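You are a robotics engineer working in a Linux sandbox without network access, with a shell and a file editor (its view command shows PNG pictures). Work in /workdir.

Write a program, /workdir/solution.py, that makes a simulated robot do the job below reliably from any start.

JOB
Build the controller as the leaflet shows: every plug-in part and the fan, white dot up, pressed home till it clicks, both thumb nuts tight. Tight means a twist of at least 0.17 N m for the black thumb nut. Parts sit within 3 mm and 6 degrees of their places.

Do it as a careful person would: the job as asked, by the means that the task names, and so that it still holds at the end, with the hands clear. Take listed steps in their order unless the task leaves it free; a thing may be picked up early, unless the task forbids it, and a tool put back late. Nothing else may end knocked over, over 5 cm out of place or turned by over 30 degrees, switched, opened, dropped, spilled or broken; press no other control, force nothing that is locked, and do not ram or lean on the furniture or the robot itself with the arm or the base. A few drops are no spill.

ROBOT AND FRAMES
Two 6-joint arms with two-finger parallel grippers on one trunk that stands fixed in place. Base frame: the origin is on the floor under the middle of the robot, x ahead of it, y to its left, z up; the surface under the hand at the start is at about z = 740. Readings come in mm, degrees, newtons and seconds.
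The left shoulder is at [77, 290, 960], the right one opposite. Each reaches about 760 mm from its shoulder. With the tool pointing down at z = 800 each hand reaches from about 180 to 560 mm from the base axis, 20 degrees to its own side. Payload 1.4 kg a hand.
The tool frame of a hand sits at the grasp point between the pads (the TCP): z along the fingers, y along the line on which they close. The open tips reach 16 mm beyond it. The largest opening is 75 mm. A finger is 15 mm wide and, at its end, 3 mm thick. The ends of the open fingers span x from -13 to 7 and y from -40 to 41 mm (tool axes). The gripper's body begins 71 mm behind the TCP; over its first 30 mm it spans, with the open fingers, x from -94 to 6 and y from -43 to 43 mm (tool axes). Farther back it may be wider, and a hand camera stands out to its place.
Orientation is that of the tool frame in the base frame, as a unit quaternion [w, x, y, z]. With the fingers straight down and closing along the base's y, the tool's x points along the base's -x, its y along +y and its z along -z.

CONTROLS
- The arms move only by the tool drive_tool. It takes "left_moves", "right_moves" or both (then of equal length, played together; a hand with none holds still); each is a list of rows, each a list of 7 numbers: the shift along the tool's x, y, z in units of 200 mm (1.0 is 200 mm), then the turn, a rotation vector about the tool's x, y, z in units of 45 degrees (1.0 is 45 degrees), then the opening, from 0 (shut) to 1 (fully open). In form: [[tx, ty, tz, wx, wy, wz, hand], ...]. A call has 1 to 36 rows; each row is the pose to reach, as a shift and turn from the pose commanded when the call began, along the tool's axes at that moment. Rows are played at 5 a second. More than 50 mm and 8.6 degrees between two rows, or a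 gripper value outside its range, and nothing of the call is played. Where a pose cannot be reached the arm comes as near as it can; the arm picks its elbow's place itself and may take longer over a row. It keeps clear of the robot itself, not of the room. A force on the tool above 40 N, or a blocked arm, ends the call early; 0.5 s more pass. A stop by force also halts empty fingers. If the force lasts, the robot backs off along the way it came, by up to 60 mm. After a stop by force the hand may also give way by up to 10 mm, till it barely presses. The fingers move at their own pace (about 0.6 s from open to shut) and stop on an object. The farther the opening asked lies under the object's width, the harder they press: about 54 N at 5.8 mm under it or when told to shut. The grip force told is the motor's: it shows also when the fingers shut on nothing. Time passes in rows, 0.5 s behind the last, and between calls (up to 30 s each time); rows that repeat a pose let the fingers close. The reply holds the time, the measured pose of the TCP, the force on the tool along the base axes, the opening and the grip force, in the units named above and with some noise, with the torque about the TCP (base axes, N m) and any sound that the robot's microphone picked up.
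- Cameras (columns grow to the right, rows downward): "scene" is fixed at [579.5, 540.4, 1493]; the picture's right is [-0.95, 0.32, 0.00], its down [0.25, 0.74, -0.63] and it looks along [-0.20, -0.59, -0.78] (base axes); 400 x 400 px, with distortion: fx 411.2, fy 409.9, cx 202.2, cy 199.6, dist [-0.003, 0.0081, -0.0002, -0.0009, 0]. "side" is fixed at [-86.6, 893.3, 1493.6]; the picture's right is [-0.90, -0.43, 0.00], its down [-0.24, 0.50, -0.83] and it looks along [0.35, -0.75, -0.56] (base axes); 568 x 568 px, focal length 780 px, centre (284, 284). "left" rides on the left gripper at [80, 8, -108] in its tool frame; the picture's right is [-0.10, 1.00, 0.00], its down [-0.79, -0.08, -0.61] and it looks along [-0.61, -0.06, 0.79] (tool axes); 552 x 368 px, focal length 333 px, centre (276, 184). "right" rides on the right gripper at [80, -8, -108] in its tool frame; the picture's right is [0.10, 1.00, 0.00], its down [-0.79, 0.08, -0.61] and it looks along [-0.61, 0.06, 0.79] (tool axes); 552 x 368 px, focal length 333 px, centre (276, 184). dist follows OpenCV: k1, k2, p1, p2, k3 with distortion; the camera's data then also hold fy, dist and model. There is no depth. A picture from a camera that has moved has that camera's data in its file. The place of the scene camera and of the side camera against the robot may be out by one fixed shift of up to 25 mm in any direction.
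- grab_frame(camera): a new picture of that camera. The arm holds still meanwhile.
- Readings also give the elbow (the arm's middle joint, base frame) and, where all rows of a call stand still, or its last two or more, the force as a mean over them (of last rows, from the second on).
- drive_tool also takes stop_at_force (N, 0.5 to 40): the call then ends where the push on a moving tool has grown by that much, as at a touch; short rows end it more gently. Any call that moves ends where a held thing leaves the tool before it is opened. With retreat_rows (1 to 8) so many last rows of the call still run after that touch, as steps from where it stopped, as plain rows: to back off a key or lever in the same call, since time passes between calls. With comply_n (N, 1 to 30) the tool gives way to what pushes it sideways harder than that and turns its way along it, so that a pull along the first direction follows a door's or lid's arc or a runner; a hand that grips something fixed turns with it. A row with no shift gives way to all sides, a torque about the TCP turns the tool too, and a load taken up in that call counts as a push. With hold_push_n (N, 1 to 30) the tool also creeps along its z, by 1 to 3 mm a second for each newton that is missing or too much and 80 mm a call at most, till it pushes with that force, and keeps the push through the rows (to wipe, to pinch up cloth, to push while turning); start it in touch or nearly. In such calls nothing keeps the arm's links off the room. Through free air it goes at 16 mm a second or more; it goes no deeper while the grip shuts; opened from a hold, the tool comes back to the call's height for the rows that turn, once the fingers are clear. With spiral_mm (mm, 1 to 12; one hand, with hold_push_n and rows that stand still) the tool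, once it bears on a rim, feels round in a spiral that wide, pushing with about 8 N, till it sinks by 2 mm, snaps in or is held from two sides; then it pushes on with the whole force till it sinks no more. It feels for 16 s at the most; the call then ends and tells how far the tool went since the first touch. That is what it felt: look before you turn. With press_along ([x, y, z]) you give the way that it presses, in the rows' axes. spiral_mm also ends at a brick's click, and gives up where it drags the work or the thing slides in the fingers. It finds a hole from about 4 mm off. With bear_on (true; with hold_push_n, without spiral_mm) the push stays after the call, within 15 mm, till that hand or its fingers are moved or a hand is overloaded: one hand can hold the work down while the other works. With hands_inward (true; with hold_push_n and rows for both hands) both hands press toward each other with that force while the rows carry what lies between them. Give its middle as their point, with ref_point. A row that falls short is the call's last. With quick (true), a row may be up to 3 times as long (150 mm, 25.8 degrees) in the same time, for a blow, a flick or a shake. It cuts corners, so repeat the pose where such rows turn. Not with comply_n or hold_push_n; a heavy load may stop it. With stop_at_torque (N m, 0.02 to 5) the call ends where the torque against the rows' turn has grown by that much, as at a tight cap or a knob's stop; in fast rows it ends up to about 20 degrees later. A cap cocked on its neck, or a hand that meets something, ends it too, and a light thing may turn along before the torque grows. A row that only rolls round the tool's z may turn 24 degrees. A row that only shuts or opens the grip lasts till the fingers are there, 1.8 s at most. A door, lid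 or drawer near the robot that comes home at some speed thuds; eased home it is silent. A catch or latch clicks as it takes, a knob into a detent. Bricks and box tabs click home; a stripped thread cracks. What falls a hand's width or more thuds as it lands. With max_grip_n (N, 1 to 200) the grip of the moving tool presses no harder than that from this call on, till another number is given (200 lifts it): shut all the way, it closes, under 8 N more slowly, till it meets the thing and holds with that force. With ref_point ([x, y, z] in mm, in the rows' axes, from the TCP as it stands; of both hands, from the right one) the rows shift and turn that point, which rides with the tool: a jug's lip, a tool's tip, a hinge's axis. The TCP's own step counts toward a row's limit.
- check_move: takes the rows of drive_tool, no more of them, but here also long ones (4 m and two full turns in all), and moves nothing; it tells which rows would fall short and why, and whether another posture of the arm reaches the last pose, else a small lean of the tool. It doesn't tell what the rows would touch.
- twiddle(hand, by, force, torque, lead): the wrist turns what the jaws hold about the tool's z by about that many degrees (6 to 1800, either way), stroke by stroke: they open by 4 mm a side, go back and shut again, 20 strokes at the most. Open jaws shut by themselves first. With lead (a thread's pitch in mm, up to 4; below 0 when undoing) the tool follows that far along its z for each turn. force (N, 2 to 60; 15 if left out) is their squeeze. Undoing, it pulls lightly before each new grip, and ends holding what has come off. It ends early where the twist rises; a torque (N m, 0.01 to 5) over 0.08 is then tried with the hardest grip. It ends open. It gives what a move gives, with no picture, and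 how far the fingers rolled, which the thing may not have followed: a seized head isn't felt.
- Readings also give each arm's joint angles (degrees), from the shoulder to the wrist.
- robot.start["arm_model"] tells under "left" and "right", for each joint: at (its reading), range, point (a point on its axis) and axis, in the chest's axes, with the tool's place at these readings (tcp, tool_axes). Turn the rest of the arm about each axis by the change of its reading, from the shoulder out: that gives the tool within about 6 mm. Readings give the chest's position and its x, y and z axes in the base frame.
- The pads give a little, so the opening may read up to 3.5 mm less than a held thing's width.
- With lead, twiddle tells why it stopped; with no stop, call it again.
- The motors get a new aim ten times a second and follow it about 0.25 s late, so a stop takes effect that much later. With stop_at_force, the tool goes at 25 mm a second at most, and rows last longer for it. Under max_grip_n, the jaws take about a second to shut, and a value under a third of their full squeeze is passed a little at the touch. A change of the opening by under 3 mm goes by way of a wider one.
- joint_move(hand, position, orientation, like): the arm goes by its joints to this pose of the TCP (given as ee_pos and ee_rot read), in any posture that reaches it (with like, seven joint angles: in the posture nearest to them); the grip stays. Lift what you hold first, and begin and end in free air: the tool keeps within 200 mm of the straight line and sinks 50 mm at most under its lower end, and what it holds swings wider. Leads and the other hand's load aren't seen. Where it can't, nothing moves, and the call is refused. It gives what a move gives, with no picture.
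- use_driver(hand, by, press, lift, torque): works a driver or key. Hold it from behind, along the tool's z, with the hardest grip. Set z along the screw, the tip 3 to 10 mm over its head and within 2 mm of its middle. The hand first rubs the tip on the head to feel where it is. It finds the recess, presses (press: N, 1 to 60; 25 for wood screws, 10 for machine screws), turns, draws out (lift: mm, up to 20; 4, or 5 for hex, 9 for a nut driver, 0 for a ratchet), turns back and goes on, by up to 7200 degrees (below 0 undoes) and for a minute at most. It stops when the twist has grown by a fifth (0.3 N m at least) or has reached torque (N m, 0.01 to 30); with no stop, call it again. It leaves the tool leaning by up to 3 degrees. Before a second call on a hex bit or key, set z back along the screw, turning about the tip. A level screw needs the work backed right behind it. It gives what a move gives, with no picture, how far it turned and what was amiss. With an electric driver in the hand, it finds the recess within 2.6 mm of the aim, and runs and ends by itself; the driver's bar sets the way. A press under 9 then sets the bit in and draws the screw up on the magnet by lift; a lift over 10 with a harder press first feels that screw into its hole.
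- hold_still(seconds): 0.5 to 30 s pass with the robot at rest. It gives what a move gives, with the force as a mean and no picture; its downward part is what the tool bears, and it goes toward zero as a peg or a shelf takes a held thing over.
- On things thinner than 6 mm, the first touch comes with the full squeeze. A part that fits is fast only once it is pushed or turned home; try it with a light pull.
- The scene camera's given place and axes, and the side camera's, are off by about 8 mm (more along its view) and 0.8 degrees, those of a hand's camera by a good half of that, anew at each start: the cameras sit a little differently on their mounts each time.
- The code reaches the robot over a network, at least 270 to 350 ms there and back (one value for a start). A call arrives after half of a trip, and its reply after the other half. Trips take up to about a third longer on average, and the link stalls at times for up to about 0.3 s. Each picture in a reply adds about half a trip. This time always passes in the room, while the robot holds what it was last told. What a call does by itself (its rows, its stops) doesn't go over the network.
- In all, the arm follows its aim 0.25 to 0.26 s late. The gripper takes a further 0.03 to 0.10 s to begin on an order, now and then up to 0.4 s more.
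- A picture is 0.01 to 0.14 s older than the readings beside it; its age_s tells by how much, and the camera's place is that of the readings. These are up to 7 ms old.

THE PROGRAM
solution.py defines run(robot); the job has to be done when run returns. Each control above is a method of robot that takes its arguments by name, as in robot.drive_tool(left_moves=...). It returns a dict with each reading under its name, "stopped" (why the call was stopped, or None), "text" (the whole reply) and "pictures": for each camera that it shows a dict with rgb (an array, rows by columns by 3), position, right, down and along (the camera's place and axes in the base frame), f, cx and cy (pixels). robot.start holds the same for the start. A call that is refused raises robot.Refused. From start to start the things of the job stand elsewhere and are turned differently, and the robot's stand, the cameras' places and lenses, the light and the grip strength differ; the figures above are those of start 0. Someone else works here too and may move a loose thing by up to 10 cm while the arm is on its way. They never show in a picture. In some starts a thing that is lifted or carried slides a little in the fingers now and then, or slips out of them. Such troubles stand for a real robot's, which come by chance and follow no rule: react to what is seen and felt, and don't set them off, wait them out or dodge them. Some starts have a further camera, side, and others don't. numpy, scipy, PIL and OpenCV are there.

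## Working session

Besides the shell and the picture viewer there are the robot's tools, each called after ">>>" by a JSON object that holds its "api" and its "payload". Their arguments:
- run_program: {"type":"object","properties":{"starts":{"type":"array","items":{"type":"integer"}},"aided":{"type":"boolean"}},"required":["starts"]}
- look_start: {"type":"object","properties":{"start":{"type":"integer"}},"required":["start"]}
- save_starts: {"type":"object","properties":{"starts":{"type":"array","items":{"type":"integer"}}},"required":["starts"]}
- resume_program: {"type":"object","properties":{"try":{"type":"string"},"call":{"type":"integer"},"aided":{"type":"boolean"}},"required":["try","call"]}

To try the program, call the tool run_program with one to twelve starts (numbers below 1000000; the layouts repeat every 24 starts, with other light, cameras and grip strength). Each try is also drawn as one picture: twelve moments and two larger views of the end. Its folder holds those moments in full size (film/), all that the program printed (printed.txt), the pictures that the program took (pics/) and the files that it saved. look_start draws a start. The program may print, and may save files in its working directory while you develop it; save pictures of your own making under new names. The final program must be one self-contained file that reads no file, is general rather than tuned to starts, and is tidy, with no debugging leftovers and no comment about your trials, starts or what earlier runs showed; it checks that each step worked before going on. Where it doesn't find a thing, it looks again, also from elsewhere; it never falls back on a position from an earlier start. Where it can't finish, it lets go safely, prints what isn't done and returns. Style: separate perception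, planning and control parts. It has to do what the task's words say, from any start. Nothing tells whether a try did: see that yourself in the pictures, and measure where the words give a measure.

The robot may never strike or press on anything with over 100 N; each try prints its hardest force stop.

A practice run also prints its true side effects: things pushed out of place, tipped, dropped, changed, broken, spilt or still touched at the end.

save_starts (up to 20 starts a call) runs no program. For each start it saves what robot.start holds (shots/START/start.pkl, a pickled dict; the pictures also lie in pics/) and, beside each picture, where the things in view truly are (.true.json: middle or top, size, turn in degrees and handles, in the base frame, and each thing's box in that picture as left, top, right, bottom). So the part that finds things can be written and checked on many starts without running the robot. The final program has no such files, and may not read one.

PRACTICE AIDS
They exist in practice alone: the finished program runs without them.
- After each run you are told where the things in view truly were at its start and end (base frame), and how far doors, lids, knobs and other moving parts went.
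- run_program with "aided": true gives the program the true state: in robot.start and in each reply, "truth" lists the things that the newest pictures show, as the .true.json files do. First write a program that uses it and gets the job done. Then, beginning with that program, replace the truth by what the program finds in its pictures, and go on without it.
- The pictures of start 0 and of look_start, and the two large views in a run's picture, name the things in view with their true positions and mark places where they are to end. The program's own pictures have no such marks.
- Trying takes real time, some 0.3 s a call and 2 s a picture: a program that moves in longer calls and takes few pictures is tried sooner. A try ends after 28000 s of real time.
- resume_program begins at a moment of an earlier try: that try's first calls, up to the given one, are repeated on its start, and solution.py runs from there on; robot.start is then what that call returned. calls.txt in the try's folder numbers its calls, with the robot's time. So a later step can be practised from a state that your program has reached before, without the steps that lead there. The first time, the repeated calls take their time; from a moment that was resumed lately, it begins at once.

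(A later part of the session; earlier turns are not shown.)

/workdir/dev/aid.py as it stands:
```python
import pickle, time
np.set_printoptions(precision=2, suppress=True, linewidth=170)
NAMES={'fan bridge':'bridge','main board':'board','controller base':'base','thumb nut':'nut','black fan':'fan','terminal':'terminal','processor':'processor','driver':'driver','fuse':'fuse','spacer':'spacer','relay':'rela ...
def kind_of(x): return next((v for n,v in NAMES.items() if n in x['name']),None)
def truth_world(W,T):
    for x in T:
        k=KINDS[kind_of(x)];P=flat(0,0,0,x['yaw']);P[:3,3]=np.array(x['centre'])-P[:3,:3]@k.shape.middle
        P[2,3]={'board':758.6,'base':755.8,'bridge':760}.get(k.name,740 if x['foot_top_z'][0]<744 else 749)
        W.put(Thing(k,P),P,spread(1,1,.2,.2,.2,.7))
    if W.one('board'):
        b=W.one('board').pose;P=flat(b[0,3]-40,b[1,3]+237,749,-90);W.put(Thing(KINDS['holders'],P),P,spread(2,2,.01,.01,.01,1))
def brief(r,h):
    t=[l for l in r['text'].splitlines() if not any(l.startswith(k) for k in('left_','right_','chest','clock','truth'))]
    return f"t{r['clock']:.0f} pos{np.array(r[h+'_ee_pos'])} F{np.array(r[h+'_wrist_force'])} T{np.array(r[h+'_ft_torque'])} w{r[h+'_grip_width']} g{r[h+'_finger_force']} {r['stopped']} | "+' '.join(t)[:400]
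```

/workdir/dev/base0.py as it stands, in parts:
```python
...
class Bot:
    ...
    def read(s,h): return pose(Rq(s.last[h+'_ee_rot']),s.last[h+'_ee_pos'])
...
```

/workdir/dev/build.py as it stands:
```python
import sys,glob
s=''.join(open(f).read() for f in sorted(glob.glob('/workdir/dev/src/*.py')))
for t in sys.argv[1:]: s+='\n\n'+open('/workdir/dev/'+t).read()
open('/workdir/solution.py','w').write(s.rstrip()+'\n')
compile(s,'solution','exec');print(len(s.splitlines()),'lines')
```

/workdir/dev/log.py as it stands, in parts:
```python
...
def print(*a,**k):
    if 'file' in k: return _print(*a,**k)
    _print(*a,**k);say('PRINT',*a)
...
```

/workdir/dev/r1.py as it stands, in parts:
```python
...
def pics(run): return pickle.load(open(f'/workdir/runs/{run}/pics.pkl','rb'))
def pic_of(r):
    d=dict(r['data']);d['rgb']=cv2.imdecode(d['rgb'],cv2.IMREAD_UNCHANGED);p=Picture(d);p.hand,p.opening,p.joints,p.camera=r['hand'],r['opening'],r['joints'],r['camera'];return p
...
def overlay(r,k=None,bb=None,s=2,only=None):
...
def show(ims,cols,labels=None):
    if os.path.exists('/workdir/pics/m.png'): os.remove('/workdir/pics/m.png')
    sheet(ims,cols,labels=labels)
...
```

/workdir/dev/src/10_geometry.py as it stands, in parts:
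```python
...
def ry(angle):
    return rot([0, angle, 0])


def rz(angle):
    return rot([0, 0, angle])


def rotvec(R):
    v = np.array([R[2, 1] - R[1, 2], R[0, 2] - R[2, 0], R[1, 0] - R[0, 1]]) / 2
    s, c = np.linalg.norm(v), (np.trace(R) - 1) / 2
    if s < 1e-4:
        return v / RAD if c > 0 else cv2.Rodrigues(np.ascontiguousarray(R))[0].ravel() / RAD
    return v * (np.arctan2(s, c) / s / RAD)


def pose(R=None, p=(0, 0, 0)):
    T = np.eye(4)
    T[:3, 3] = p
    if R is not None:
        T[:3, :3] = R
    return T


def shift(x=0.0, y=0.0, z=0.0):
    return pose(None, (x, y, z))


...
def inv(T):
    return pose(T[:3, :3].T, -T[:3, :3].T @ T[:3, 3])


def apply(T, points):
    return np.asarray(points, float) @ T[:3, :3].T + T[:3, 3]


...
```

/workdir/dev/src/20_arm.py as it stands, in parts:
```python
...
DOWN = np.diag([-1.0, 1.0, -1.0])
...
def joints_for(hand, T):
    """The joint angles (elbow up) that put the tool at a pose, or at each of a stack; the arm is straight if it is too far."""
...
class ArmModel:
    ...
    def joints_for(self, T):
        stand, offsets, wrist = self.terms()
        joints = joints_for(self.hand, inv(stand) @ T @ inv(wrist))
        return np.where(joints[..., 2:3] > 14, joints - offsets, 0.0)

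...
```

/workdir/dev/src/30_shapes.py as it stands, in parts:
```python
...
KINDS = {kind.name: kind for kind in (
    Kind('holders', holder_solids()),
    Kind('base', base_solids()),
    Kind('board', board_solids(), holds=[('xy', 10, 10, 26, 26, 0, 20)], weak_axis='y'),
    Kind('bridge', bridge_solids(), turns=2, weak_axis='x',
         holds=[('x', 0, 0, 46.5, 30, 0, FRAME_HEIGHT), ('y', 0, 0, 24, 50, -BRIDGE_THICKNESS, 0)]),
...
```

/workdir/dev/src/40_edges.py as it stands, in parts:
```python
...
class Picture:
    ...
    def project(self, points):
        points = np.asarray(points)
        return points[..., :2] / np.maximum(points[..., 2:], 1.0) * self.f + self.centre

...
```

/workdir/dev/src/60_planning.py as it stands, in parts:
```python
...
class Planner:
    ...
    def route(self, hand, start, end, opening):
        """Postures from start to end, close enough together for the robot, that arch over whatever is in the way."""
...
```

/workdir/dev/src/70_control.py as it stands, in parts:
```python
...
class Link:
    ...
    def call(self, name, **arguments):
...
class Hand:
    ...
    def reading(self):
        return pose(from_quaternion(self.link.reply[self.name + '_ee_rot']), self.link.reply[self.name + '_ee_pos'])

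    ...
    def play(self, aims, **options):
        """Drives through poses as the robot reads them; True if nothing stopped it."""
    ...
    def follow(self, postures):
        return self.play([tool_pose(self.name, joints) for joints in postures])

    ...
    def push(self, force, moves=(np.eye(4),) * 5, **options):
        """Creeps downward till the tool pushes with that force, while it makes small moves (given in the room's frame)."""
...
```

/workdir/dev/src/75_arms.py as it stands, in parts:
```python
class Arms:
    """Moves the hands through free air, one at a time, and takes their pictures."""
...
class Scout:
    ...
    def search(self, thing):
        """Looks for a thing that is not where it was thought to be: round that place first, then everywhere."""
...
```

View /workdir/pics/m.png

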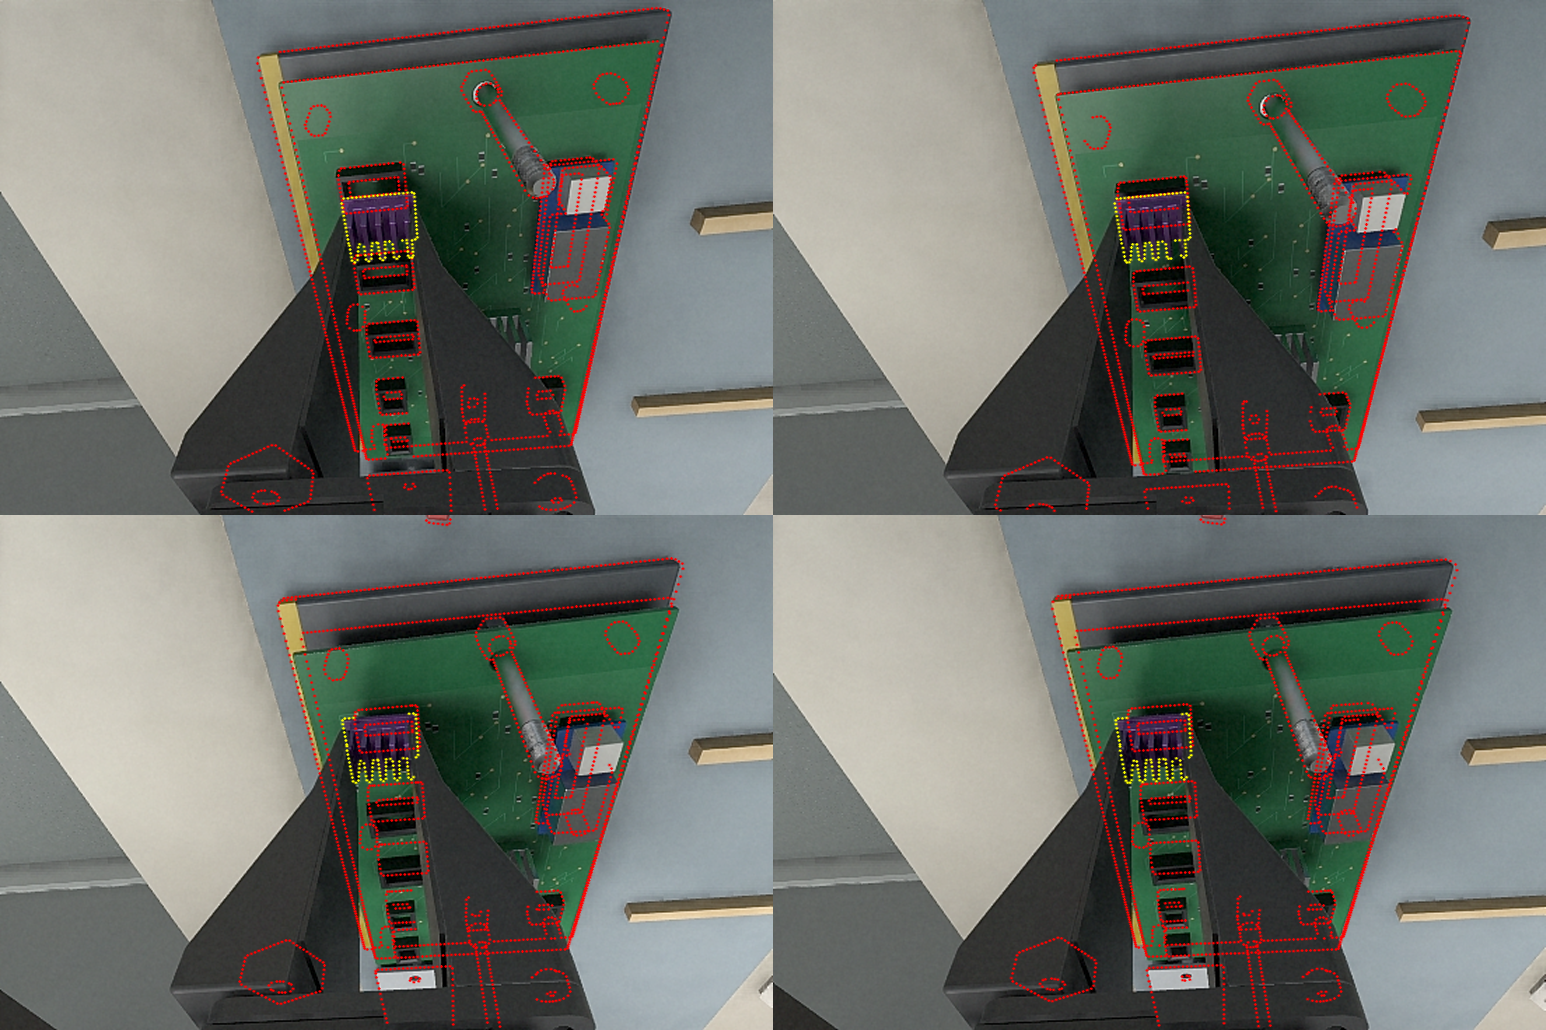

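```bash
cd /workdir/runs; grep -rhoi '.\{60\}commanded.\{100\}' 0[01]*/printed.txt 0[012]*/log.txt 2>/dev/null | sed 's/[-0-9.]\+/N/g' | sort | uniq -c | sort -rn | head -5 | cut -c1-260; echo; grep -h -B3 'missed the' 022_start*/log.txt | grep -v look | cut -c1-170 | grep -v '^--' | grep pick
```

```text
     18 d): it sank and bears again, or is held from two sides; the commanded pose is now the measured one | right joints allow a turn about the tool's z of: [N, N] the 
      5  the force on the tool changed by as much as was asked; the commanded pose now lies on the row's line, as far along as the tool got | right joints allow a turn about the
      3 d): it sank and bears again, or is held from two sides; the commanded pose is now the measured one | left joints allow a turn about the tool's z of: [N, N] the l
      2 w N (right hand): the torque grew by the amount asked; the commanded pose is now the measured one | right joints allow a turn about the tool's z of: [N, N] stop
      2 ed in row N (right hand): the held thing left the tool; the commanded pose is now the measured one | right joints allow a turn about the tool's z of: [N, N] stop

  pick c75 right final=True w16.0 at[438. 152. 774.] lean40 q[ 57.  71.  43.  44. 124.  51.] grasp[10.3  0.  25.1]
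  pick c164 right final=True w16.0 at[436. 152. 774.] lean40 q[ 57.  72.  42.  45. 124.  52.] grasp[10.3  0.  25.1]
  pick c86 left final=False w16.0 at[627.  99. 772.] lean39 q[ 23.  67.  54.  28. 109.   9.] grasp[16.5  0.  23.9] to[300. -20. 740.] tilt0
  pick c84 left final=False w16.0 at[254. 204. 765.] lean10 q[ 27.  28. 128.  33.  89.  -6.] grasp[ 1.4  0.  25.2] to[350. 300. 740.] tilt0
  pick c62 left final=True w16.0 at[579. 155. 775.] lean35 q[  9.  71.  42.  63.  56. -77.] grasp[-6.8  0.  25.7]
  pick c77 left final=True w16.0 at[579. 154. 775.] lean35 q[  9.  71.  41.  63.  56. -77.] grasp[-6.8  0.  25.7]
  pick c229 left final=True w13.7 at[475. 142. 776.] lean15 q[23. 45. 90. 31. 93. 12.] grasp[ 0.   4.  26.6]
  pick c97 right final=True w16.0 at[ 504. -218.  775.] lean25 q[ 14.  43.  95.  25. 108.  45.] grasp[ 5.3  0.  26.3]
  pick c112 right final=True w16.0 at[ 499. -214.  774.] lean45 q[ 21.  38. 112.   0. 126.  45.] grasp[11.7  0.  24.3]
  pick c126 right final=True w16.0 at[ 505. -218.  775.] lean25 q[ 15.  43.  95.  25. 108.  45.] grasp[ 5.3  0.  26.3]
  pick c140 right final=True w16.0 at[ 506. -217.  775.] lean25 q[ 14.  43.  94.  26. 109.  45.] grasp[ 5.3  0.  26.3]
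  pick c154 right final=True w16.0 at[ 500. -213.  774.] lean45 q[ 21.  38. 112.   0. 126.  45.] grasp[11.7  0.  24.3]
  pick c166 right final=False w16.0 at[ 510. -218.  776.] lean0 q[ 8. 60. 62. 58. 90. 41.] grasp[ 1.   0.  26.4] to[ 480. -320.  740.] tilt0
  pick c181 right final=True w16.0 at[ 506. -216.  775.] lean25 q[ 15.  43.  94.  26. 109.  45.] grasp[ 5.3  0.  26.3]
  pick c229 left final=True w18.3 at[263. 404. 765.] lean5 q[-28.  26. 130.  32.  89.  -1.] grasp[ 1.1  0.  25.6]
```

```bash
cd /workdir/runs; grep -h 'push25\|push30' 022_start*/log.txt | sed 's/(left hand)\|(right hand)//; s/it sank and bears again, or is held from two sides/SANK/' | awk '{k=($1)" "(/snap/?"snap":"no")" "(/SANK/?"sank":"-"); n[k]++} END{for(k in n) print k,n[k]}'; grep -H 'push25' 022_start{48,49,55,58}/log.txt | grep -v snap | sed 's/022_start//; s/.log.txt: *//; s/(left hand)\|(right hand)//; s/it sank and bears again, or is held from two sides/SANK/' | cut -c1-130
```

```text
push30 no - 19
push25 snap sank 101
push30 snap - 2
push25 no sank 1
push25 no - 58
48push25 c266 [-0.8  3.2  3.5] y-1.4 F[-1  0  8] Tz0.04 w11.9  [0.2, 0.5, -0.5]
48push25 c314 [ 0.1 -1.7  3.2] y0.2 F[-1  0  8] Tz0.0 w11.9  [0.2, 0.9, -0.2]
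48push25 c331 [-5.2 -0.4  3.5] y-0.7 F[ 2  0 11] Tz-0.01 w11.9  [0.5, -0.2, -0.1]
48push25 c708 [-0.9 -0.6  2.6] y0.8 F[ 2  2 12] Tz-0.11 w38.9  [0.0, 0.5, -0.6]
48push25 c725 [6.1 0.2 2.8] y-0.4 F[2 1 9] Tz-0.04 w38.9  [-0.2, -0.3, -0.3]
48push25 c734 [0.5 1.4 2.1] y0.4 F[ 0 -2  6] Tz-0.07 w38.9  [-0.3, 0.3, -0.2]
48push25 c765 [2.1 2.9 3. ] y-0.2 F[-1 -3  5] Tz0.02 w38.9  [-0.3, 0.6, -0.2]
48push25 c782 [ 5.1 -2.6  2.6] y-0.3 F[-2  0  8] Tz0.0 w38.9  [-0.4, 0.5, -0.1]
49push25 c117 [ 1.2 -0.3  6.1] y-0.8 F[-2  2  7] Tz0.04 w50.9  [1.1, 0.2, 0.2]
49push25 c134 [-1.7  3.2  6.7] y0.2 F[-2  0  6] Tz0.0 w50.9  [-0.1, 0.8, 0.3]
49push25 c151 [-1.5  1.9  6.7] y-0.1 F[ 0  0 10] Tz0.05 w50.9  [0.9, 0.3, 0.0]
49push25 c829 [ 2.3 -1.2  4.9] y0.3 F[-1 -2  8] Tz0.01 w39.0  [-0.3, 0.4, 0.4]
49push25 c846 [6.8 2.4 3.8] y0.9 F[1 0 8] Tz-0.07 w39.0  [-0.2, -0.5, -0.4]
49push25 c863 [-1.4  5.4  3.8] y0.4 F[0 0 8] Tz-0.04 w39.0  [-0.3, -0.3, 0.1]
55push25 c125 [-2.7  2.   3.4] y-0.4 F[-2  1  8] Tz0.02 w12.9  [0.1, 0.9, -0.2]
55push25 c142 [-3.7 -4.   3.1] y1.2 F[-1  0  8] Tz0.04 w12.9  [0.5, 0.0, -0.3]
55push25 c159 [-5.3 -3.5  3.1] y-1.1 F[-2  0  9] Tz0.0 w12.9  [0.5, 0.6, -0.3]
55push25 c271 [-0.3  4.   2.7] y-0.3 F[-3  1  8] Tz0.02 w12.9  [0.0, 0.4, 0.0]
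55push25 c313 [-1.   8.7 -1. ] y0.9 F[-2  2  3] Tz-0.05 w18.0  5 : SANK [3.7, 1.9, -5.8]
55push25 c384 [ 3.2 -1.4 -3.1] y2.1 F[2 3 6] Tz-0.12 w18.0  [-1.4, -0.1, -3.2]
55push25 c890 [3.5 0.  2.1] y0.5 F[ 2 -2 12] Tz-0.03 w38.8  [-0.5, 0.3, -0.7]
55push25 c905 [8.  8.6 2.4] y1.6 F[ 2  1 11] Tz0.0 w38.8  [-0.6, 0.4, 0.2]
55push25 c922 [-2.5  2.7  2.7] y-0.2 F[2 3 8] Tz-0.01 w38.8  [-0.3, -0.1, 0.2]
55push25 c962 [ 2.8 -1.3  0.6] y-0.1 F[ 1 -4 10] Tz0.11 w38.8  [-0.8, 0.2, -0.5]
55push25 c978 [-0.4  0.5 -2.8] y0.2 F[-1  1 10] Tz-0.32 w38.8  [0.0, 0.2, -0.3]
58push25 c183 [-2.7  3.3  2.9] y-0.7 F[ 0 -1 11] Tz-0.04 w4.9  [0.4, 0.8, 0.1]
58push25 c200 [ 4.7 -0.6  2.5] y0.6 F[ 1  0 11] Tz0.01 w4.9  [0.8, 0.0, 0.1]
58push25 c209 [ 3.3 -2.6  2.4] y0.1 F[ 0  0 10] Tz0.02 w4.9  [0.1, 0.7, 0.0]
58push25 c363 [ 4.7  3.4 -6.9] y1.7 F[0 2 8] Tz0.0 w14.6  [1.3, -2.9, -1.6]
58push25 c473 [-0.   4.8 -7.7] y1.2 F[-2  3  9] Tz0.01 w15.0  [0.4, 0.3, -1.1]
```

```bash
cd /workdir/dev; sed -n '/== processor/,/== driver/p' ../runs/022_start59/log.txt | cut -c1-150 | head -42; cat > r2.py <<'EOF'
from r1 import *
import re
def around(r,name,mm=45,size=300):
    T=next(T for n,T,h,b in r['things'] if n==name);p=pic_of(r);c=apply(inv(r['camera'])@T,KINDS[name].shape.middle);u=p.project(c);rr=mm*p.f/c[2]
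    s=size/2/rr;im=overlay(r,s=s,only=[name]);M=np.float32([[1,0,size/2-u[0]*s],[0,1,size/2-u[1]*s]]);return cv2.warpAffine(im,M,(size,size))
if __name__=='__main__':
  ims=[];lab=[]
  for s in (49,50,51,52,59):
    L=open(f'/workdir/runs/022_start{s}/log.txt').read().splitlines();P=pics(f'022_start{s}');n=0
    for i,l in enumerate(L):
        if 'missed the processor' in l and n<2:
            k=int(re.search(r'look#(\d+)',L[i-1]).group(1));ims.append(around(P[k],'processor'));lab.append(f'{s} #{k}');n+=1
  show(ims,4,lab)
EOF
python3 r2.py
```

```text
== processor c59 t124 cpu26
   look#17 c61 l  
   look#18 c63 l  
   identify processor [642. 326. 749.] -> [645. 328. 750.] merit 1.21 tilt 1
  enter processor [646. 328. 749.] m1.21  [err [14.6 -8.6 -0.2] y-1 t0/0]
  pick c63 left final=False w16.0 at[638. 332. 766.] lean35 q[ -8.  62.  64.  25.  72. -25.] grasp[ 8.8  0.  25.7] to[ 470. -140.  749.] tilt0
   look#19 c65 l pro48 
   shut w16.7 off [-0.  -0.4 -0.5]  [err [14.6 -8.6 -0.2] y-1 t0/0]
   look#20 c75 l *pro61 fan90  [err [ 3.1 -7.3  0.5] y-1 t1/1]
    push4 c77 [252.9  71.3 -19.4] y-28.7 F[-2  2  5] Tz0.0 w16.7  
== processor c80 t158 cpu29
   look#21 c82 l bri91 nut87 
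   look#22 c85 r boa73 bas75 nut76 
   identify processor [ 469. -138.  757.] -> [ 468. -138.  757.] merit 0.70 tilt 1
   look#23 c87 r fan96 
   identify processor [ 468. -138.  757.] -> [ 468. -138.  757.] merit 0.46 tilt 1
  SEARCH processor
   look#24 c89 r bri85 bas81 boa88 nut91 
   look#25 c91 r fan93 
   look#26 c93 r bri73 bas87 nut77 nut87 
   look#27 c95 r  
   look#28 c97 r fan90 
   identify processor [ 508. -221.  759.] -> [ 509. -220.  760.] merit 1.33 tilt 1
  enter processor [ 509. -221.  758.] m1.33  [err [ 1.9 -9.  -0. ] y-1 t0/0]
  search -> True
  pick c97 right final=True w16.0 at[ 504. -218.  775.] lean25 q[ 14.  43.  95.  25. 108.  45.] grasp[ 5.3  0.  26.3]
   look#29 c99 r pro58 
PRINT Trying again: the fingers missed the processor.
== processor c108 t218 cpu36
   look#30 c110 r  
   look#31 c112 r fan91 
   identify processor [ 509. -221.  758.] -> [ 509. -220.  759.] merit 1.30 tilt 0
  enter processor [ 509. -221.  758.] m1.30  [err [ 1.8 -8.9 -0. ] y-1 t0/0]
  pick c112 right final=True w16.0 at[ 499. -214.  774.] lean45 q[ 21.  38. 112.   0. 126.  45.] grasp[11.7  0.  24.3]
   look#32 c114 r pro61 
PRINT Trying again: the fingers missed the processor.
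== processor c122 t239 cpu38
   look#33 c124 r  
   look#34 c126 r fan90 
   identify processor [ 509. -221.  758.] -> [ 509. -220.  760.] merit 1.31 tilt 0
  enter processor [ 509. -221.  758.] m1.31  [err [ 0.9 -8.8 -0. ] y-1 t0/0]
  pick c126 right final=True w16.0 at[ 505. -218.  775.] lean25 q[ 15.  43.  95.  25. 108.  45.] grasp[ 5.3  0.  26.3]
```

View /workdir/pics/m.png

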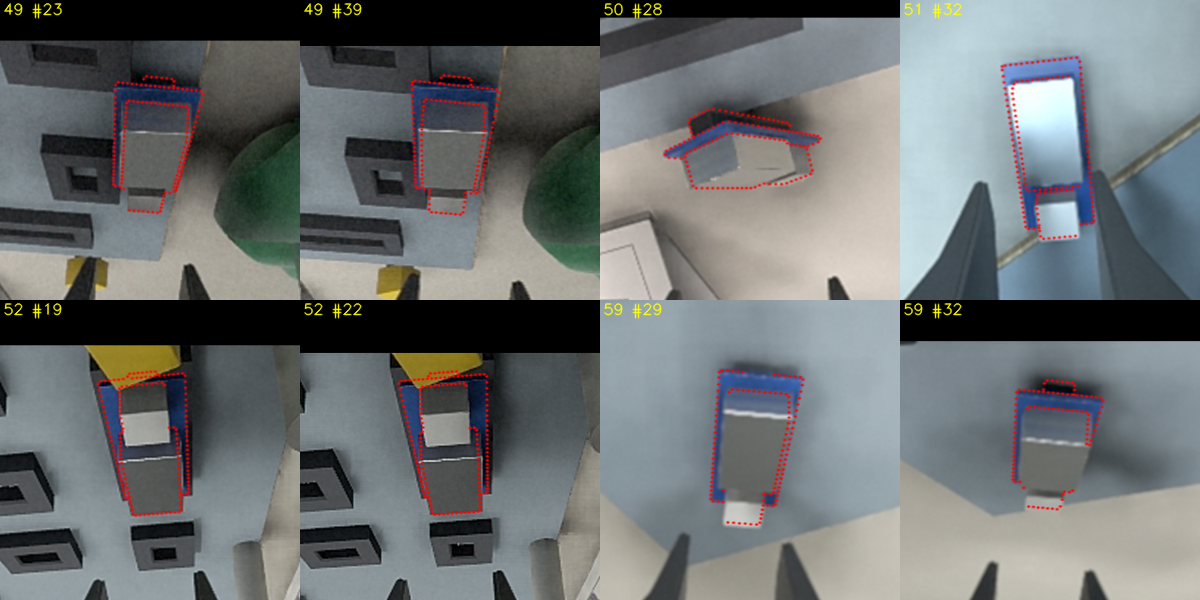

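```bash
cd /workdir/dev; cat > t12.py <<'EOF'
def run(robot):
    A=Arms(robot);h=A.hands['left'];out=open('log.txt','w')
    def say(*a): print(*a,file=out,flush=True)
    def lag(): return (h.reading[:3,3]-h.aim[:3,3]).round(1),rotvec(h.reading[:3,:3]@h.aim[:3,:3].T).round(1)
    say('start lag',*lag())
    for T in (pose(rz(20)@DOWN,(430,60,860)),pose(rz(-30)@ry(-25)@DOWN,(330,150,860))):
        h.opening=0
        h.follow(A.planner.route('left',joints_for('left',h.aim),joints_for('left',T),0) if 0 else np.linspace(joints_for('left',h.aim),joints_for('left',T),14)[1:]);say('go lag',*lag())
        h.play([shift(z=-12)@h.aim,shift(z=-24)@h.aim]);say('down lag',*lag())
        for ax in range(3):
            res=[]
            for d in (1,1,2,-1,-1,-2,-3,3):
                p=h.reading[:3,3];h.play([shift(*np.eye(3)[ax]*d)@h.aim]);m=h.reading[:3,3]-p;res.append(f'{d}:{m[ax]:.1f}({np.linalg.norm(np.delete(m,ax)):.1f})')
            say('xyz'[ax],*res,lag()[0])
        p=h.reading[:3,3];A.link.call('hold_still',seconds=2);say('still',(h.reading[:3,3]-p).round(1))
        p=h.reading[:3,3];r=h.push(25,[np.eye(4)]*2);say('push air',(h.reading[:3,3]-p).round(1),r['stopped'])
        h.aim=h.reading;p=h.reading[:3,3];h.play([h.aim]*2);say('zero',(h.reading[:3,3]-p).round(1))
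        p=h.reading[:3,3];h.play([shift(z=20)@h.aim]);say('up20',(h.reading[:3,3]-p).round(1))
EOF
python3 build.py aid.py t12.py
```

```text
2210 lines
```

>>> {"api": "run_program", "payload": {"starts": [52,55,48], "aided": true}}

```text
start 52: the program ran to its end; ended at 74 s after 60 calls; force stops 0; side effects: none; picture: runs/023_start52/film.png
truly, at the start (base frame, mm): grey controller base middle [411.0, -73.0, 788.0], turned -90.0 degrees; green main board middle [551.0, -105.0, 768.0], turned -90.0 degrees; white spacer middle [608.0, 61.0, 771.0], turned 151.0 degrees; white spacer middle [605.0, 197.0, 771.0], turned -84.0 degrees; grey fan bridge middle [377.0, -309.0, 761.0], turned -90.0 degrees; processor module middle [570.0, 150.0, 758.0], turned -90.0 degrees; purple driver module middle [379.0, 202.0, 759.0], turned 92.0 degrees; purple driver module middle [410.0, 153.0, 759.0], turned 11.0 degrees; purple driver module middle [425.0, 106.0, 759.0], turned 175.0 degrees; yellow relay middle [569.0, 200.0, 760.0], turned 110.0 degrees; red fuse middle [401.0, 66.0, 759.0], turned -100.0 degrees; orange terminal middle [268.0, 112.0, 751.0], turned -126.0 degrees; orange terminal middle [336.0, 76.0, 760.0], turned 54.0 degrees; black thumb nut middle [486.0, -423.0, 756.0], turned 26.0 degrees; black thumb nut middle [469.0, -241.0, 756.0], turned -170.0 degrees; black fan middle [286.0, -220.0, 750.0], turned 28.0 degrees
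truly, at the end (base frame, mm): grey controller base middle [411.0, -73.0, 788.0], turned -90.0 degrees; green main board middle [551.0, -105.0, 768.0], turned -90.0 degrees; white spacer middle [608.0, 61.0, 771.0], turned 151.0 degrees; white spacer middle [605.0, 197.0, 771.0], turned -84.0 degrees; grey fan bridge middle [377.0, -309.0, 761.0], turned -90.0 degrees; processor module middle [570.0, 150.0, 758.0], turned -90.0 degrees; purple driver module middle [379.0, 202.0, 759.0], turned 92.0 degrees; purple driver module middle [410.0, 153.0, 759.0], turned 11.0 degrees; purple driver module middle [425.0, 106.0, 759.0], turned 175.0 degrees; yellow relay middle [569.0, 200.0, 760.0], turned 110.0 degrees; red fuse middle [401.0, 66.0, 759.0], turned -100.0 degrees; orange terminal middle [268.0, 112.0, 751.0], turned -126.0 degrees; orange terminal middle [336.0, 76.0, 760.0], turned 54.0 degrees; black thumb nut middle [486.0, -423.0, 756.0], turned 26.0 degrees; black thumb nut middle [469.0, -241.0, 756.0], turned -170.0 degrees; black fan middle [286.0, -220.0, 750.0], turned 28.0 degrees

start 55: the program ran to its end; ended at 73 s after 60 calls; force stops 0; side effects: none; picture: runs/023_start55/film.png
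truly, at the start (base frame, mm): grey controller base middle [461.0, -23.0, 788.0], turned -90.0 degrees; green main board middle [601.0, -55.0, 768.0], turned -90.0 degrees; white spacer middle [454.0, 172.0, 771.0], turned -126.0 degrees; white spacer middle [319.0, -56.0, 762.0], turned 38.0 degrees; grey fan bridge middle [427.0, -259.0, 761.0], turned -90.0 degrees; processor module middle [349.0, 107.0, 749.0], turned 49.0 degrees; purple driver module middle [477.0, 240.0, 759.0], turned -2.0 degrees; purple driver module middle [472.0, 132.0, 759.0], turned 84.0 degrees; purple driver module middle [367.0, 202.0, 750.0], turned -29.0 degrees; yellow relay middle [653.0, 110.0, 760.0], turned 28.0 degrees; red fuse middle [650.0, 209.0, 759.0], turned 69.0 degrees; orange terminal middle [390.0, 275.0, 751.0], turned -88.0 degrees; orange terminal middle [370.0, -115.0, 751.0], turned -89.0 degrees; black thumb nut middle [509.0, -241.0, 756.0], turned -91.0 degrees; black thumb nut middle [346.0, -233.0, 747.0], turned -33.0 degrees; black fan middle [341.0, -169.0, 750.0], turned 49.0 degrees
truly, at the end (base frame, mm): grey controller base middle [461.0, -23.0, 788.0], turned -90.0 degrees; green main board middle [601.0, -55.0, 768.0], turned -90.0 degrees; white spacer middle [454.0, 172.0, 771.0], turned -126.0 degrees; white spacer middle [319.0, -56.0, 762.0], turned 38.0 degrees; grey fan bridge middle [427.0, -259.0, 761.0], turned -90.0 degrees; processor module middle [349.0, 107.0, 749.0], turned 49.0 degrees; purple driver module middle [477.0, 240.0, 759.0], turned -2.0 degrees; purple driver module middle [472.0, 132.0, 759.0], turned 84.0 degrees; purple driver module middle [367.0, 202.0, 750.0], turned -29.0 degrees; yellow relay middle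 [653.0, 110.0, 760.0], turned 28.0 degrees; red fuse middle [650.0, 209.0, 759.0], turned 69.0 degrees; orange terminal middle [390.0, 275.0, 751.0], turned -88.0 degrees; orange terminal middle [370.0, -115.0, 751.0], turned -89.0 degrees; black thumb nut middle [509.0, -241.0, 756.0], turned -91.0 degrees; black thumb nut middle [346.0, -233.0, 747.0], turned -33.0 degrees; black fan middle [341.0, -169.0, 750.0], turned 49.0 degrees

start 48: the program ran to its end; ended at 75 s after 60 calls; force stops 0; side effects: none; picture: runs/023_start48/film.png
truly, at the start (base frame, mm): grey controller base middle [411.0, -73.0, 788.0], turned -90.0 degrees; green main board middle [551.0, -105.0, 768.0], turned -90.0 degrees; white spacer middle [350.0, 204.0, 771.0], turned 10.0 degrees; white spacer middle [318.0, -196.0, 762.0], turned 159.0 degrees; grey fan bridge middle [377.0, -309.0, 761.0], turned -90.0 degrees; processor module middle [325.0, 287.0, 749.0], turned -14.0 degrees; purple driver module middle [522.0, 210.0, 759.0], turned 82.0 degrees; purple driver module middle [607.0, 195.0, 759.0], turned 104.0 degrees; purple driver module middle [473.0, 159.0, 759.0], turned 160.0 degrees; yellow relay middle [358.0, 67.0, 760.0], turned -130.0 degrees; red fuse middle [375.0, 136.0, 759.0], turned -20.0 degrees; orange terminal middle [304.0, -67.0, 751.0], turned -30.0 degrees; orange terminal middle [439.0, 202.0, 760.0], turned 117.0 degrees; black thumb nut middle [573.0, -259.0, 756.0], turned -153.0 degrees; black thumb nut middle [583.0, -364.0, 756.0], turned 148.0 degrees; black fan middle [448.0, -271.0, 759.0], turned 37.0 degrees
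truly, at the end (base frame, mm): grey controller base middle [411.0, -73.0, 788.0], turned -90.0 degrees; green main board middle [551.0, -105.0, 768.0], turned -90.0 degrees; white spacer middle [350.0, 204.0, 771.0], turned 10.0 degrees; white spacer middle [318.0, -196.0, 762.0], turned 159.0 degrees; grey fan bridge middle [377.0, -309.0, 761.0], turned -90.0 degrees; processor module middle [325.0, 287.0, 749.0], turned -14.0 degrees; purple driver module middle [522.0, 210.0, 759.0], turned 82.0 degrees; purple driver module middle [607.0, 195.0, 759.0], turned 104.0 degrees; purple driver module middle [473.0, 159.0, 759.0], turned 160.0 degrees; yellow relay middle [358.0, 67.0, 760.0], turned -130.0 degrees; red fuse middle [375.0, 136.0, 759.0], turned -20.0 degrees; orange terminal middle [304.0, -67.0, 751.0], turned -30.0 degrees; orange terminal middle [439.0, 202.0, 760.0], turned 117.0 degrees; black thumb nut middle [573.0, -259.0, 756.0], turned -153.0 degrees; black thumb nut middle [583.0, -364.0, 756.0], turned 148.0 degrees; black fan middle [448.0, -271.0, 759.0], turned 37.0 degrees
```

```bash
cd /workdir/runs; for s in 52 55 48; do echo $s; cat 023_start$s/log.txt; done
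```

```text
52
start lag [0. 0. 0.] [0. 0. 0.]
go lag [-0.6  2.   1.5] [ 0.   0.5 -0.5]
down lag [-0.7  2.   2.8] [ 0.1  0.2 -0.4]
x 1:0.1(1.2) 1:1.5(0.9) 2:2.6(1.1) -1:-0.5(0.4) -1:-2.1(1.7) -2:-1.8(0.2) -3:-2.6(0.8) 3:4.0(3.4) [0.5 0.7 1.3]
y 1:0.4(0.3) 1:1.3(1.1) 2:2.4(1.4) -1:-1.3(1.3) -1:-1.3(0.5) -2:-1.8(0.4) -3:-2.2(0.7) 3:1.9(0.4) [0.9 0.1 0.1]
z 1:0.4(0.3) 1:-0.4(1.3) 2:0.8(0.4) -1:0.1(0.1) -1:0.1(0.9) -2:-0.5(0.4) -3:-2.2(0.9) 3:0.6(0.2) [-0.7  0.4 -1. ]
still [ 0.1 -0.1  0.2]
push air [-0.2  0.1 -9.3] None
zero [-0.1  0.  -0.1]
up20 [-0.8  0.3 15.1]
go lag [-0.1 -0.9 -1.7] [-0.2 -0.   0.4]
down lag [ 0.4  0.2 -0.3] [-0.2 -0.3  0.6]
x 1:0.0(0.5) 1:0.2(0.7) 2:1.5(0.8) -1:0.2(0.0) -1:-0.8(1.3) -2:-2.0(0.7) -3:-3.8(0.8) 3:2.6(0.7) [-1.7  0.1 -3.6]
y 1:0.5(0.8) 1:0.9(0.8) 2:2.7(0.4) -1:-0.3(0.2) -1:-1.7(0.5) -2:-2.2(0.3) -3:-3.6(0.5) 3:1.8(1.1) [ 0.3 -1.8 -1.9]
z 1:0.4(0.4) 1:1.4(0.9) 2:1.4(0.6) -1:0.1(0.0) -1:-0.4(0.3) -2:-1.3(1.0) -3:-2.9(1.5) 3:2.1(0.8) [ 0.3 -0.4 -1.1]
still [-0.1  0.1 -0.1]
push air [ -1.7   0.9 -11.1] None
zero [-0.1  0.   0. ]
up20 [ 1.4 -0.5 17.4]
55
start lag [0. 0. 0.] [0. 0. 0.]
go lag [-0.1  0.7  0.9] [-0.1  0.3 -0.1]
down lag [ 0.9 -0.3  2.7] [-0.2  0.1 -0.1]
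x 1:-0.1(0.1) 1:0.3(1.0) 2:3.0(0.4) -1:-1.9(1.3) -1:-0.1(0.1) -2:-3.2(1.6) -3:-2.3(1.1) 3:4.1(3.0) [ 0.7 -0.7  0.8]
y 1:0.6(0.2) 1:1.1(1.0) 2:2.4(2.4) -1:0.0(0.0) -1:-0.8(0.5) -2:-2.3(2.6) -3:-3.3(1.3) 3:1.7(0.4) [ 1.3 -1.3  1.2]
z 1:0.1(0.4) 1:0.0(0.8) 2:0.8(1.5) -1:0.4(0.6) -1:-0.1(0.1) -2:-1.5(0.3) -3:-2.7(0.3) 3:1.4(0.2) [ 0.3 -0.4 -0.4]
still [ 0.2 -0.1 -0.1]
push air [-0.2  0.5 -9.1] None
zero [ 0.   0.  -0.6]
up20 [-1.2  1.4 14.4]
go lag [ 0.5  1.3 -2.8] [0.5 0.1 0.2]
down lag [-0.4  2.1 -1. ] [ 0.3 -0.2  0. ]
x 1:0.8(2.1) 1:1.2(1.7) 2:1.3(1.1) -1:-0.1(0.6) -1:-0.2(0.2) -2:-2.4(0.6) -3:-3.1(0.5) 3:1.7(0.5) [-1.2  0.8 -3.2]
y 1:0.2(0.4) 1:2.2(1.1) 2:1.8(0.7) -1:-1.1(0.7) -1:-0.9(0.6) -2:-1.0(1.0) -3:-4.0(1.2) 3:2.5(0.5) [-0.2  0.5 -3.2]
z 1:1.4(0.2) 1:1.1(0.9) 2:1.8(1.1) -1:-0.4(0.0) -1:-0.2(0.1) -2:-1.9(0.5) -3:-3.1(0.8) 3:1.2(0.7) [-0.2 -0.2 -3.3]
still [ 0.  -0.1  0.2]
push air [ -0.1   0.3 -10.3] None
zero [ 0.   0.  -0.1]
up20 [ 0.   1.6 18.6]
48
start lag [0. 0. 0.] [0. 0. 0.]
go lag [ 0.  -0.4  0.9] [-0.   0.2 -0.5]
down lag [-0.2 -0.3  1.9] [-0.1  0.1 -0.3]
x 1:0.5(0.9) 1:2.1(0.8) 2:1.5(1.0) -1:-0.2(0.3) -1:-2.3(1.7) -2:-2.2(1.3) -3:-3.0(0.4) 3:3.3(1.9) [-0.5 -0.3  0.2]
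y 1:0.8(0.0) 1:0.8(0.5) 2:1.6(0.5) -1:-0.4(0.2) -1:0.0(0.0) -2:-2.4(1.6) -3:-2.6(1.1) 3:2.3(1.8) [-0.5 -0.2 -1.1]
z 1:1.1(0.7) 1:0.1(0.6) 2:1.4(0.6) -1:0.1(0.1) -1:-0.3(0.3) -2:-1.1(0.8) -3:-2.8(0.7) 3:1.3(1.0) [-0.2  0.1 -1.3]
still [ 0.  -0.2  0. ]
push air [-0.2  0.1 -8.8] None
zero [ 0.   0.  -0.1]
up20 [ 0.   0.3 15. ]
go lag [-0.3  1.5 -2.1] [0.1 0.2 0.4]
down lag [ 0.1  0.9 -1.7] [0.1 0.1 0.3]
x 1:-0.1(0.1) 1:0.8(0.4) 2:2.0(0.6) -1:-0.1(0.3) -1:-0.9(0.3) -2:-2.0(0.5) -3:-2.4(0.7) 3:2.2(0.9) [-0.4  1.4 -2.6]
y 1:0.3(0.2) 1:0.9(0.7) 2:1.4(0.5) -1:0.1(0.1) -1:-1.2(0.6) -2:-1.4(0.8) -3:-3.6(1.8) 3:2.3(1.4) [ 0.   0.2 -2.9]
z 1:1.0(0.2) 1:0.0(0.0) 2:2.4(0.2) -1:-0.2(0.0) -1:-0.3(0.3) -2:-1.3(0.4) -3:-3.7(0.7) 3:1.3(0.6) [-0.3  0.5 -3.7]
still [0.2 0.  0.2]
push air [-0.7  0.2 -9.8] None
zero [ 0.4  0.  -0.8]
up20 [ 0.1 -0.1 18.9]
```

```bash
cd /workdir/runs; f(){ sed 's/(left hand)\|(right hand)//; s/it sank and bears again, or is held from two sides/SANK/; s/the torque grew by the amount asked/TQ/; s/max 0.*//; s/  */ /g' | cut -c1-135; }; sed -n '/== relay/,/== terminal/p' 022_start51/log.txt | tail -5 | f; echo ---53; sed -n '/== bridge/,/== fan/p' 022_start53/log.txt | grep -v 'identify\|enter\|  ! ' | awk '/turn/{n++; if(n%4 && !/turn3 /) next} {print}' | f | head -48; echo ---58;  sed -n '/== spacer/,/== bridge/p' 022_start58/log.txt | grep -v 'identify\|enter' | tail -14 | f
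```

```text
 look#72 c285 r *rel71 boa81 bas58 nut70 [err [-7.1 2.2 -1.7] y1 t0/12]
 push25 c289 [ 1.4 -1. -0. ] y-0.2 F[-2 0 0] Tz-0.01 w17.9 5 : SANK [-1.3, 0.0, -3.3] heard: snap
 look#73 c293 r boa88 bas54/13 hol83 nut85 rel86 
 left at [-0.4 0.5 -1.1 -0.2 -0. -0.7] True [err [-5.8 2.3 -2.2] y0 t0/11]
== terminal c293 t543 cpu78
---53
== bridge c429 t827 cpu84
 look#92 c431 r bri87 bas85 boa92 fan97/16 nut89 
 pick c431 right final=True w50.0 at[ 373. -317. 770.] lean5 q[ 4. 27. 123. 29. 86. -84.] grasp[-1. 0. 9.9]
 look#93 c433 r bri86 nut82 
 shut w49.0 off [ 0.9 -0. -0.2] [err [-4.4 -7.1 0.7] y-1 t0/0]
 look#94 c444 r *bri62 bas98 hol94 [err [-0.3 -8.4 1.2] y-1 t1/1]
 look#95 c448 r *bri62 bas98 hol95 [err [ 0.4 -8.4 1.2] y-1 t1/1]
 push4 c451 [ 0.5 0.6 15.3] y0.5 F[0 1 4] Tz0.01 w49.0 
 push4 c452 [ 0.3 1. 11.2] y0.1 F[-2 1 2] Tz0.04 w49.0 
 push4 c453 [-0.1 -0. 9. ] y-0.4 F[0 0 2] Tz0.01 w49.0 
 push4 c454 [-1.4 -0.5 2.5] y-0.0 F[-1 -1 3] Tz0.04 w49.0 
 push5 c455 [-1.3 -0.5 2.5] y-0.0 F[0 0 7] Tz0.02 w49.0 
 look#96 c459 r bri62 boa83 bas97 hol94 
 left at [ 0.4 -0.4 1.9 0.2 -0.9 -0.2] True [err [ 0.3 -7.7 0.2] y-1 t1/1]
== nut c459 t883 cpu87
 look#97 c461 r fan97 nut84 
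 look#98 c463 r fan85 
 pick c463 right final=True w23.7 at[ 442. -292. 772.] lean0 q[ 8. 43. 95. 41. 90. -47.] grasp[ 0. 0. 22.8]
 look#99 c465 r bas77 boa62 nut88 
 shut w23.5 off [ 0.2 -0. -1.5] [err [-3.9 -8.8 0.2] y0 t0/0]
 look#100 c478 r *nut71 bri55 boa81 bas91 [err [-1.3 -7.6 0.5] y0 t0/0]
 look#101 c482 r *nut71 bri53 boa66/10 bas96 [err [-1.9 -8.2 0.6] y0 t0/0]
 push4 c485 [ 0.2 -0.6 8.3] F[-2 1 2] Tz0.01 w23.5 
 turn29 [-0.6 -0.5 6.4] F[-3 1 0] Tz-0.04 w22.3 
 turn29 [-0.7 -0. 3.4] F[0 3 0] Tz0.02 w22.3 
 turn3 [-0. -1.4 3. ] F[2 0 1] Tz0.09 w22.3 
 turn3 [-0.1 -1.4 2.8] F[2 2 5] Tz0.14 w22.3 
 turn3 [-0. -1.5 2.7] F[-1 0 2] Tz0.18 w22.3 
 turn3 [ 0. -1.4 3. ] F[-1 1 1] Tz0.2 w22.3 
 turn3 [-0.2 -1.3 3.3] F[1 1 1] Tz0.23 w22.3 
 turn3 [-0.2 -1.3 3.1] F[-2 1 0] Tz0.27 w22.3 
 turn3 [-0.1 -1.4 2.9] F[0 1 1] Tz0.36 w22.3 
 look#102 c546 r bri87 boa54 bas94 fan96 nut88 
 left at [ 0.1 0. 0.2 0.1 -0.2 0. ] True [err [-1.5 -7. -1.1] y0 t0/0]
== nut c546 t1114 cpu94
 look#103 c548 r 
 look#104 c550 r 
 pick c550 right final=True w23.7 at[ 426. -385. 772.] lean5 q[-12. 41. 98. 35. 91. 4.] grasp[-1.1 0. 22.9]
 look#105 c552 r nut88 
 shut w23.1 off [-0.7 -0.5 -0.8] [err [-6.4 -8.2 0.2] y0 t0/0]
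 look#106 c564 r *nut70 bri51 boa82 bas87 hol96 [err [ 1.9 -6.8 -0.5] y0 t0/1]
 look#107 c568 r *nut70 bri52 boa82 bas74 hol96 [err [ 1.8 -6.6 -0.1] y0 t0/1]
 push4 c570 [ 0.1 0.3 13. ] F[0 2 7] Tz-0.04 w23.0 
 look#108 c575 r *nut67 bri53 boa81 bas87 hol96 [err [ 1.8 -6.8 -0.2] y0 t0/1]
 push4 c578 [ 0.7 -0.8 13.1] F[1 0 2] Tz0.0 w23.0 
 look#109 c582 r *nut64 bri56/19 boa72 bas70 hol96 [err [ 1.5 -6.9 -0.7] y0 t0/1]
 push4 c585 [-0.9 -0.2 6.2] F[-2 -2 5] Tz0.06 w22.8 
 turn28 [-1. 0.9 3.7] F[3 3 3] Tz0.06 w22.4 
---58
 look#148 c714 l *spa46 boa88/10 bas78 bri82 nut84 [err [ -2.9 -14.2 1.7] y0 t0/4]
 push4 c717 [-1.2 -3.1 64.3] F[0 0 6] Tz0.03 w12.2 
 look#149 c721 l *spa39 boa88 bas79 bri83 nut75 [err [ -3.4 -14.1 1.7] y0 t0/4]
 push4 c724 [ 4.7 3.9 16.5] F[0 0 0] Tz0.02 w12.2 
 push4 c725 [5.3 4.2 3.5] F[0 1 6] Tz0.02 w12.1 
 push4 c726 [5.9 4.2 3.8] F[-1 1 4] Tz-0.01 w12.1 
 push4 c727 [6. 4.7 3.7] F[1 0 3] Tz0.03 w12.1 
 push4 c728 [6.2 4.8 3.4] F[ 1 -2 6] Tz0.01 w12.1 
 push4 c729 [6.7 4.3 3.2] F[ 0 -1 3] Tz0.01 w12.1 
 push4 c730 [6.8 4. 2.9] F[ 2 -2 6] Tz-0.03 w12.1 
 push5 c731 [6.7 4.2 2.9] F[ 0 -1 5] Tz-0.02 w12.1 
 look#150 c735 l bas79 boa55 bri82 spa33 nut86 
 left at [-0.2 0.6 -0.8 0. -0.1 0. ] True [err [-11.1 1. -1.1] y0 t0/0]
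== bridge c735 t1362 cpu128
```

```bash
cd /workdir/dev; cat > r3.py <<'EOF'
from r2 import *
import collections
def seqs(batch):
    for d in sorted(glob.glob(f'/workdir/runs/{batch}_start*')):
        run=d.split('/')[-1];cur=None
        for l in open(d+'/log.txt').read().splitlines():
            if l.startswith('== '): cur=dict(run=run,kind=l.split()[1],t=[],w=None,looks=[]);yield cur
            m=re.search(r' t(\d+)/(\d+)\]',l)
            if cur and l.startswith('  pick'): cur['w']=re.search(r' w([\d.]+)',l).group(1);cur['lean']=re.search(r'lean(\d+)',l).group(1)
            if cur and m and ('shut' in l or '*' in l or 'left at' in l):
                cur['t'].append(('s' if 'shut' in l else 'L' if 'left' in l else '')+m.group(1)+'/'+m.group(2))
                if '*' in l: cur['looks'].append(int(re.search(r'look#(\d+)',l).group(1)))
if __name__=='__main__':
    S=list(seqs(sys.argv[1]));n=0
    for c in S:
        v=[tuple(map(int,x.lstrip('sL').split('/'))) for x in c['t']];n+=bool(v)
        if v and (max(abs(a-b) for a,b in v)>=4 or (c['t'][-1][0]=='L' and v[-1][1]>=3)): print(c['run'][-2:],c['kind'],c['w'],'lean',c['lean'],c['looks'][:1],*c['t'][:5],*c['t'][5:][-1:])
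    print(n)
EOF
python3 r3.py 022
```

```text
48 driver 18.3 lean 5 [26] s0/0 6/1 1/6 0/7 L0/6
48 driver 13.7 lean 25 [33] s0/0 4/0 2/4 0/2 L0/0
49 processor 16.0 lean 0 [43] s0/4 0/1
49 driver 18.3 lean 0 [53] s0/0 1/1 7/1 1/6 L0/5
49 fuse 6.0 lean 23 [72] s9/0 0/7 1/7 L1/2
50 driver 18.3 lean 10 [60] s0/2 1/1 0/1 6/0 1/6 L0/5
50 driver 18.3 lean 15 [69] s0/0 11/0 1/11 L0/9
50 relay 19.0 lean 15 [87] s0/3 10/2 0/12 2/11 5/12 L0/7
50 terminal 12.3 lean 5 [107] s0/0 4/0 0/4 L0/4
51 driver 18.3 lean 0 [46] s0/3 1/3 1/3 L0/3
51 relay 19.0 lean 5 [70] s0/0 0/1 13/1 0/12 L0/11
51 terminal 12.3 lean 0 [114] s0/0 4/1 1/4 1/4 L0/3
51 terminal 12.3 lean 5 [134] s0/0 5/1 1/6 0/4 L1/2
51 bridge 50.0 lean 5 [154] s0/0 1/1 0/0 0/1 0/0 L0/0
52 processor 16.0 lean 35 [38] s0/0 4/1 0/5 0/5 L0/2
52 driver 18.3 lean 5 [45] s0/0 6/1 1/7 0/7 1/6 1/6
52 driver 18.3 lean 5 [55] s0/0 2/3 2/4 2/3 5/1
52 driver 18.3 lean 5 [62] s0/0 7/0 1/7 0/8 L1/8
52 fuse 19.0 lean 20 [92] s0/0 4/0 0/4 1/4 3/6 0/2
52 terminal 16.0 lean 0 [114] s0/0 29/1 1/27 0/28 6/27 1/32
52 terminal 16.0 lean 5 [124] s0/0 1/0 15/0 9/14 27/23
52 terminal 16.0 lean 7 [131] s94/90 90/87
52 terminal 16.0 lean 33 [141] s93/90 1/2 1/2 L0/8
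52 fan 39.6 lean 50 [] s180/0
52 fan 39.6 lean 33 [187] s178/0 92/87
52 fan 39.6 lean 40 [191] s90/90 0/0 2/6 1/10 4/14 76/80
52 fan 39.6 lean 55 [199] s90/90 0/179 0/179 2/178 2/178 90/91
52 fan 39.6 lean 50 [220] s90/90 0/176 1/175 2/175 1/176 89/88
52 fan 39.6 lean 25 [237] s90/90 1/179 0/180 1/177 1/176 96/85
53 driver 18.3 lean 5 [26] s0/0 6/0 1/7 0/7 L0/4
53 fuse 6.0 lean 25 [46] s0/0 6/3 1/9 0/8 2/8 8/7
53 relay 15.5 lean 25 [62] s0/0 1/1 8/1 4/7 L0/0
54 terminal 16.0 lean 34 [68] s89/90 0/2 0/1 L0/4
55 driver 18.3 lean 5 [41] s0/0 6/1 1/6 1/7 L0/7
55 fuse 19.0 lean 35 [67] s0/0 0/0 9/2 3/4 1/4 2/6
55 fuse 19.0 lean 40 [75] s0/0 0/1 L0/4
55 relay 19.0 lean 50 [90] s0/0 0/0 0/1 L0/3
55 terminal 12.3 lean 5 [96] s0/0 0/1 5/0 1/4 L0/3
55 terminal 12.3 lean 25 [103] s0/0 6/0 0/5 L0/5
55 spacer 14.0 lean 15 [119] s0/0 4/0 0/4 0/4 0/4 L0/0
56 processor 16.0 lean 10 [23] s0/0 1/0 1/0 0/2 L0/3
56 fuse 19.0 lean 35 [60] s85/90 1/6 4/5 1/2 L0/4
56 relay 19.0 lean 15 [67] s0/0 8/0 0/7 L0/7
56 terminal 16.0 lean 5 [73] s0/0 3/0 19/2 0/20 L0/12
57 relay 19.0 lean 54 [84] s94/0 3/92
57 relay 19.0 lean 41 [88] s95/90 7/4
58 driver 18.3 lean 5 [25] s0/0 9/0 1/9 1/9 L0/8
58 fuse 19.0 lean 25 [52] s7/0 4/4 0/6 0/6 L0/2
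58 terminal 16.0 lean 10 [65] s0/0 9/0 0/9 L0/7
58 terminal 16.0 lean 20 [88] s85/90 5/5 13/11 82/82
58 terminal 16.0 lean 34 [98] s94/90 1/4 9/4 2/5 3/3 93/96
58 terminal 16.0 lean 34 [108] s84/90 1/6
58 spacer 14.0 lean 20 [125] s0/0 6/0 0/6 0/6 0/5 L0/0
59 terminal 16.0 lean 10 [93] s0/0 17/0 22/16 10/6 9/4
59 terminal 12.3 lean 5 [106] s0/0 4/0 0/4 1/5 0/4 1/5
229
```

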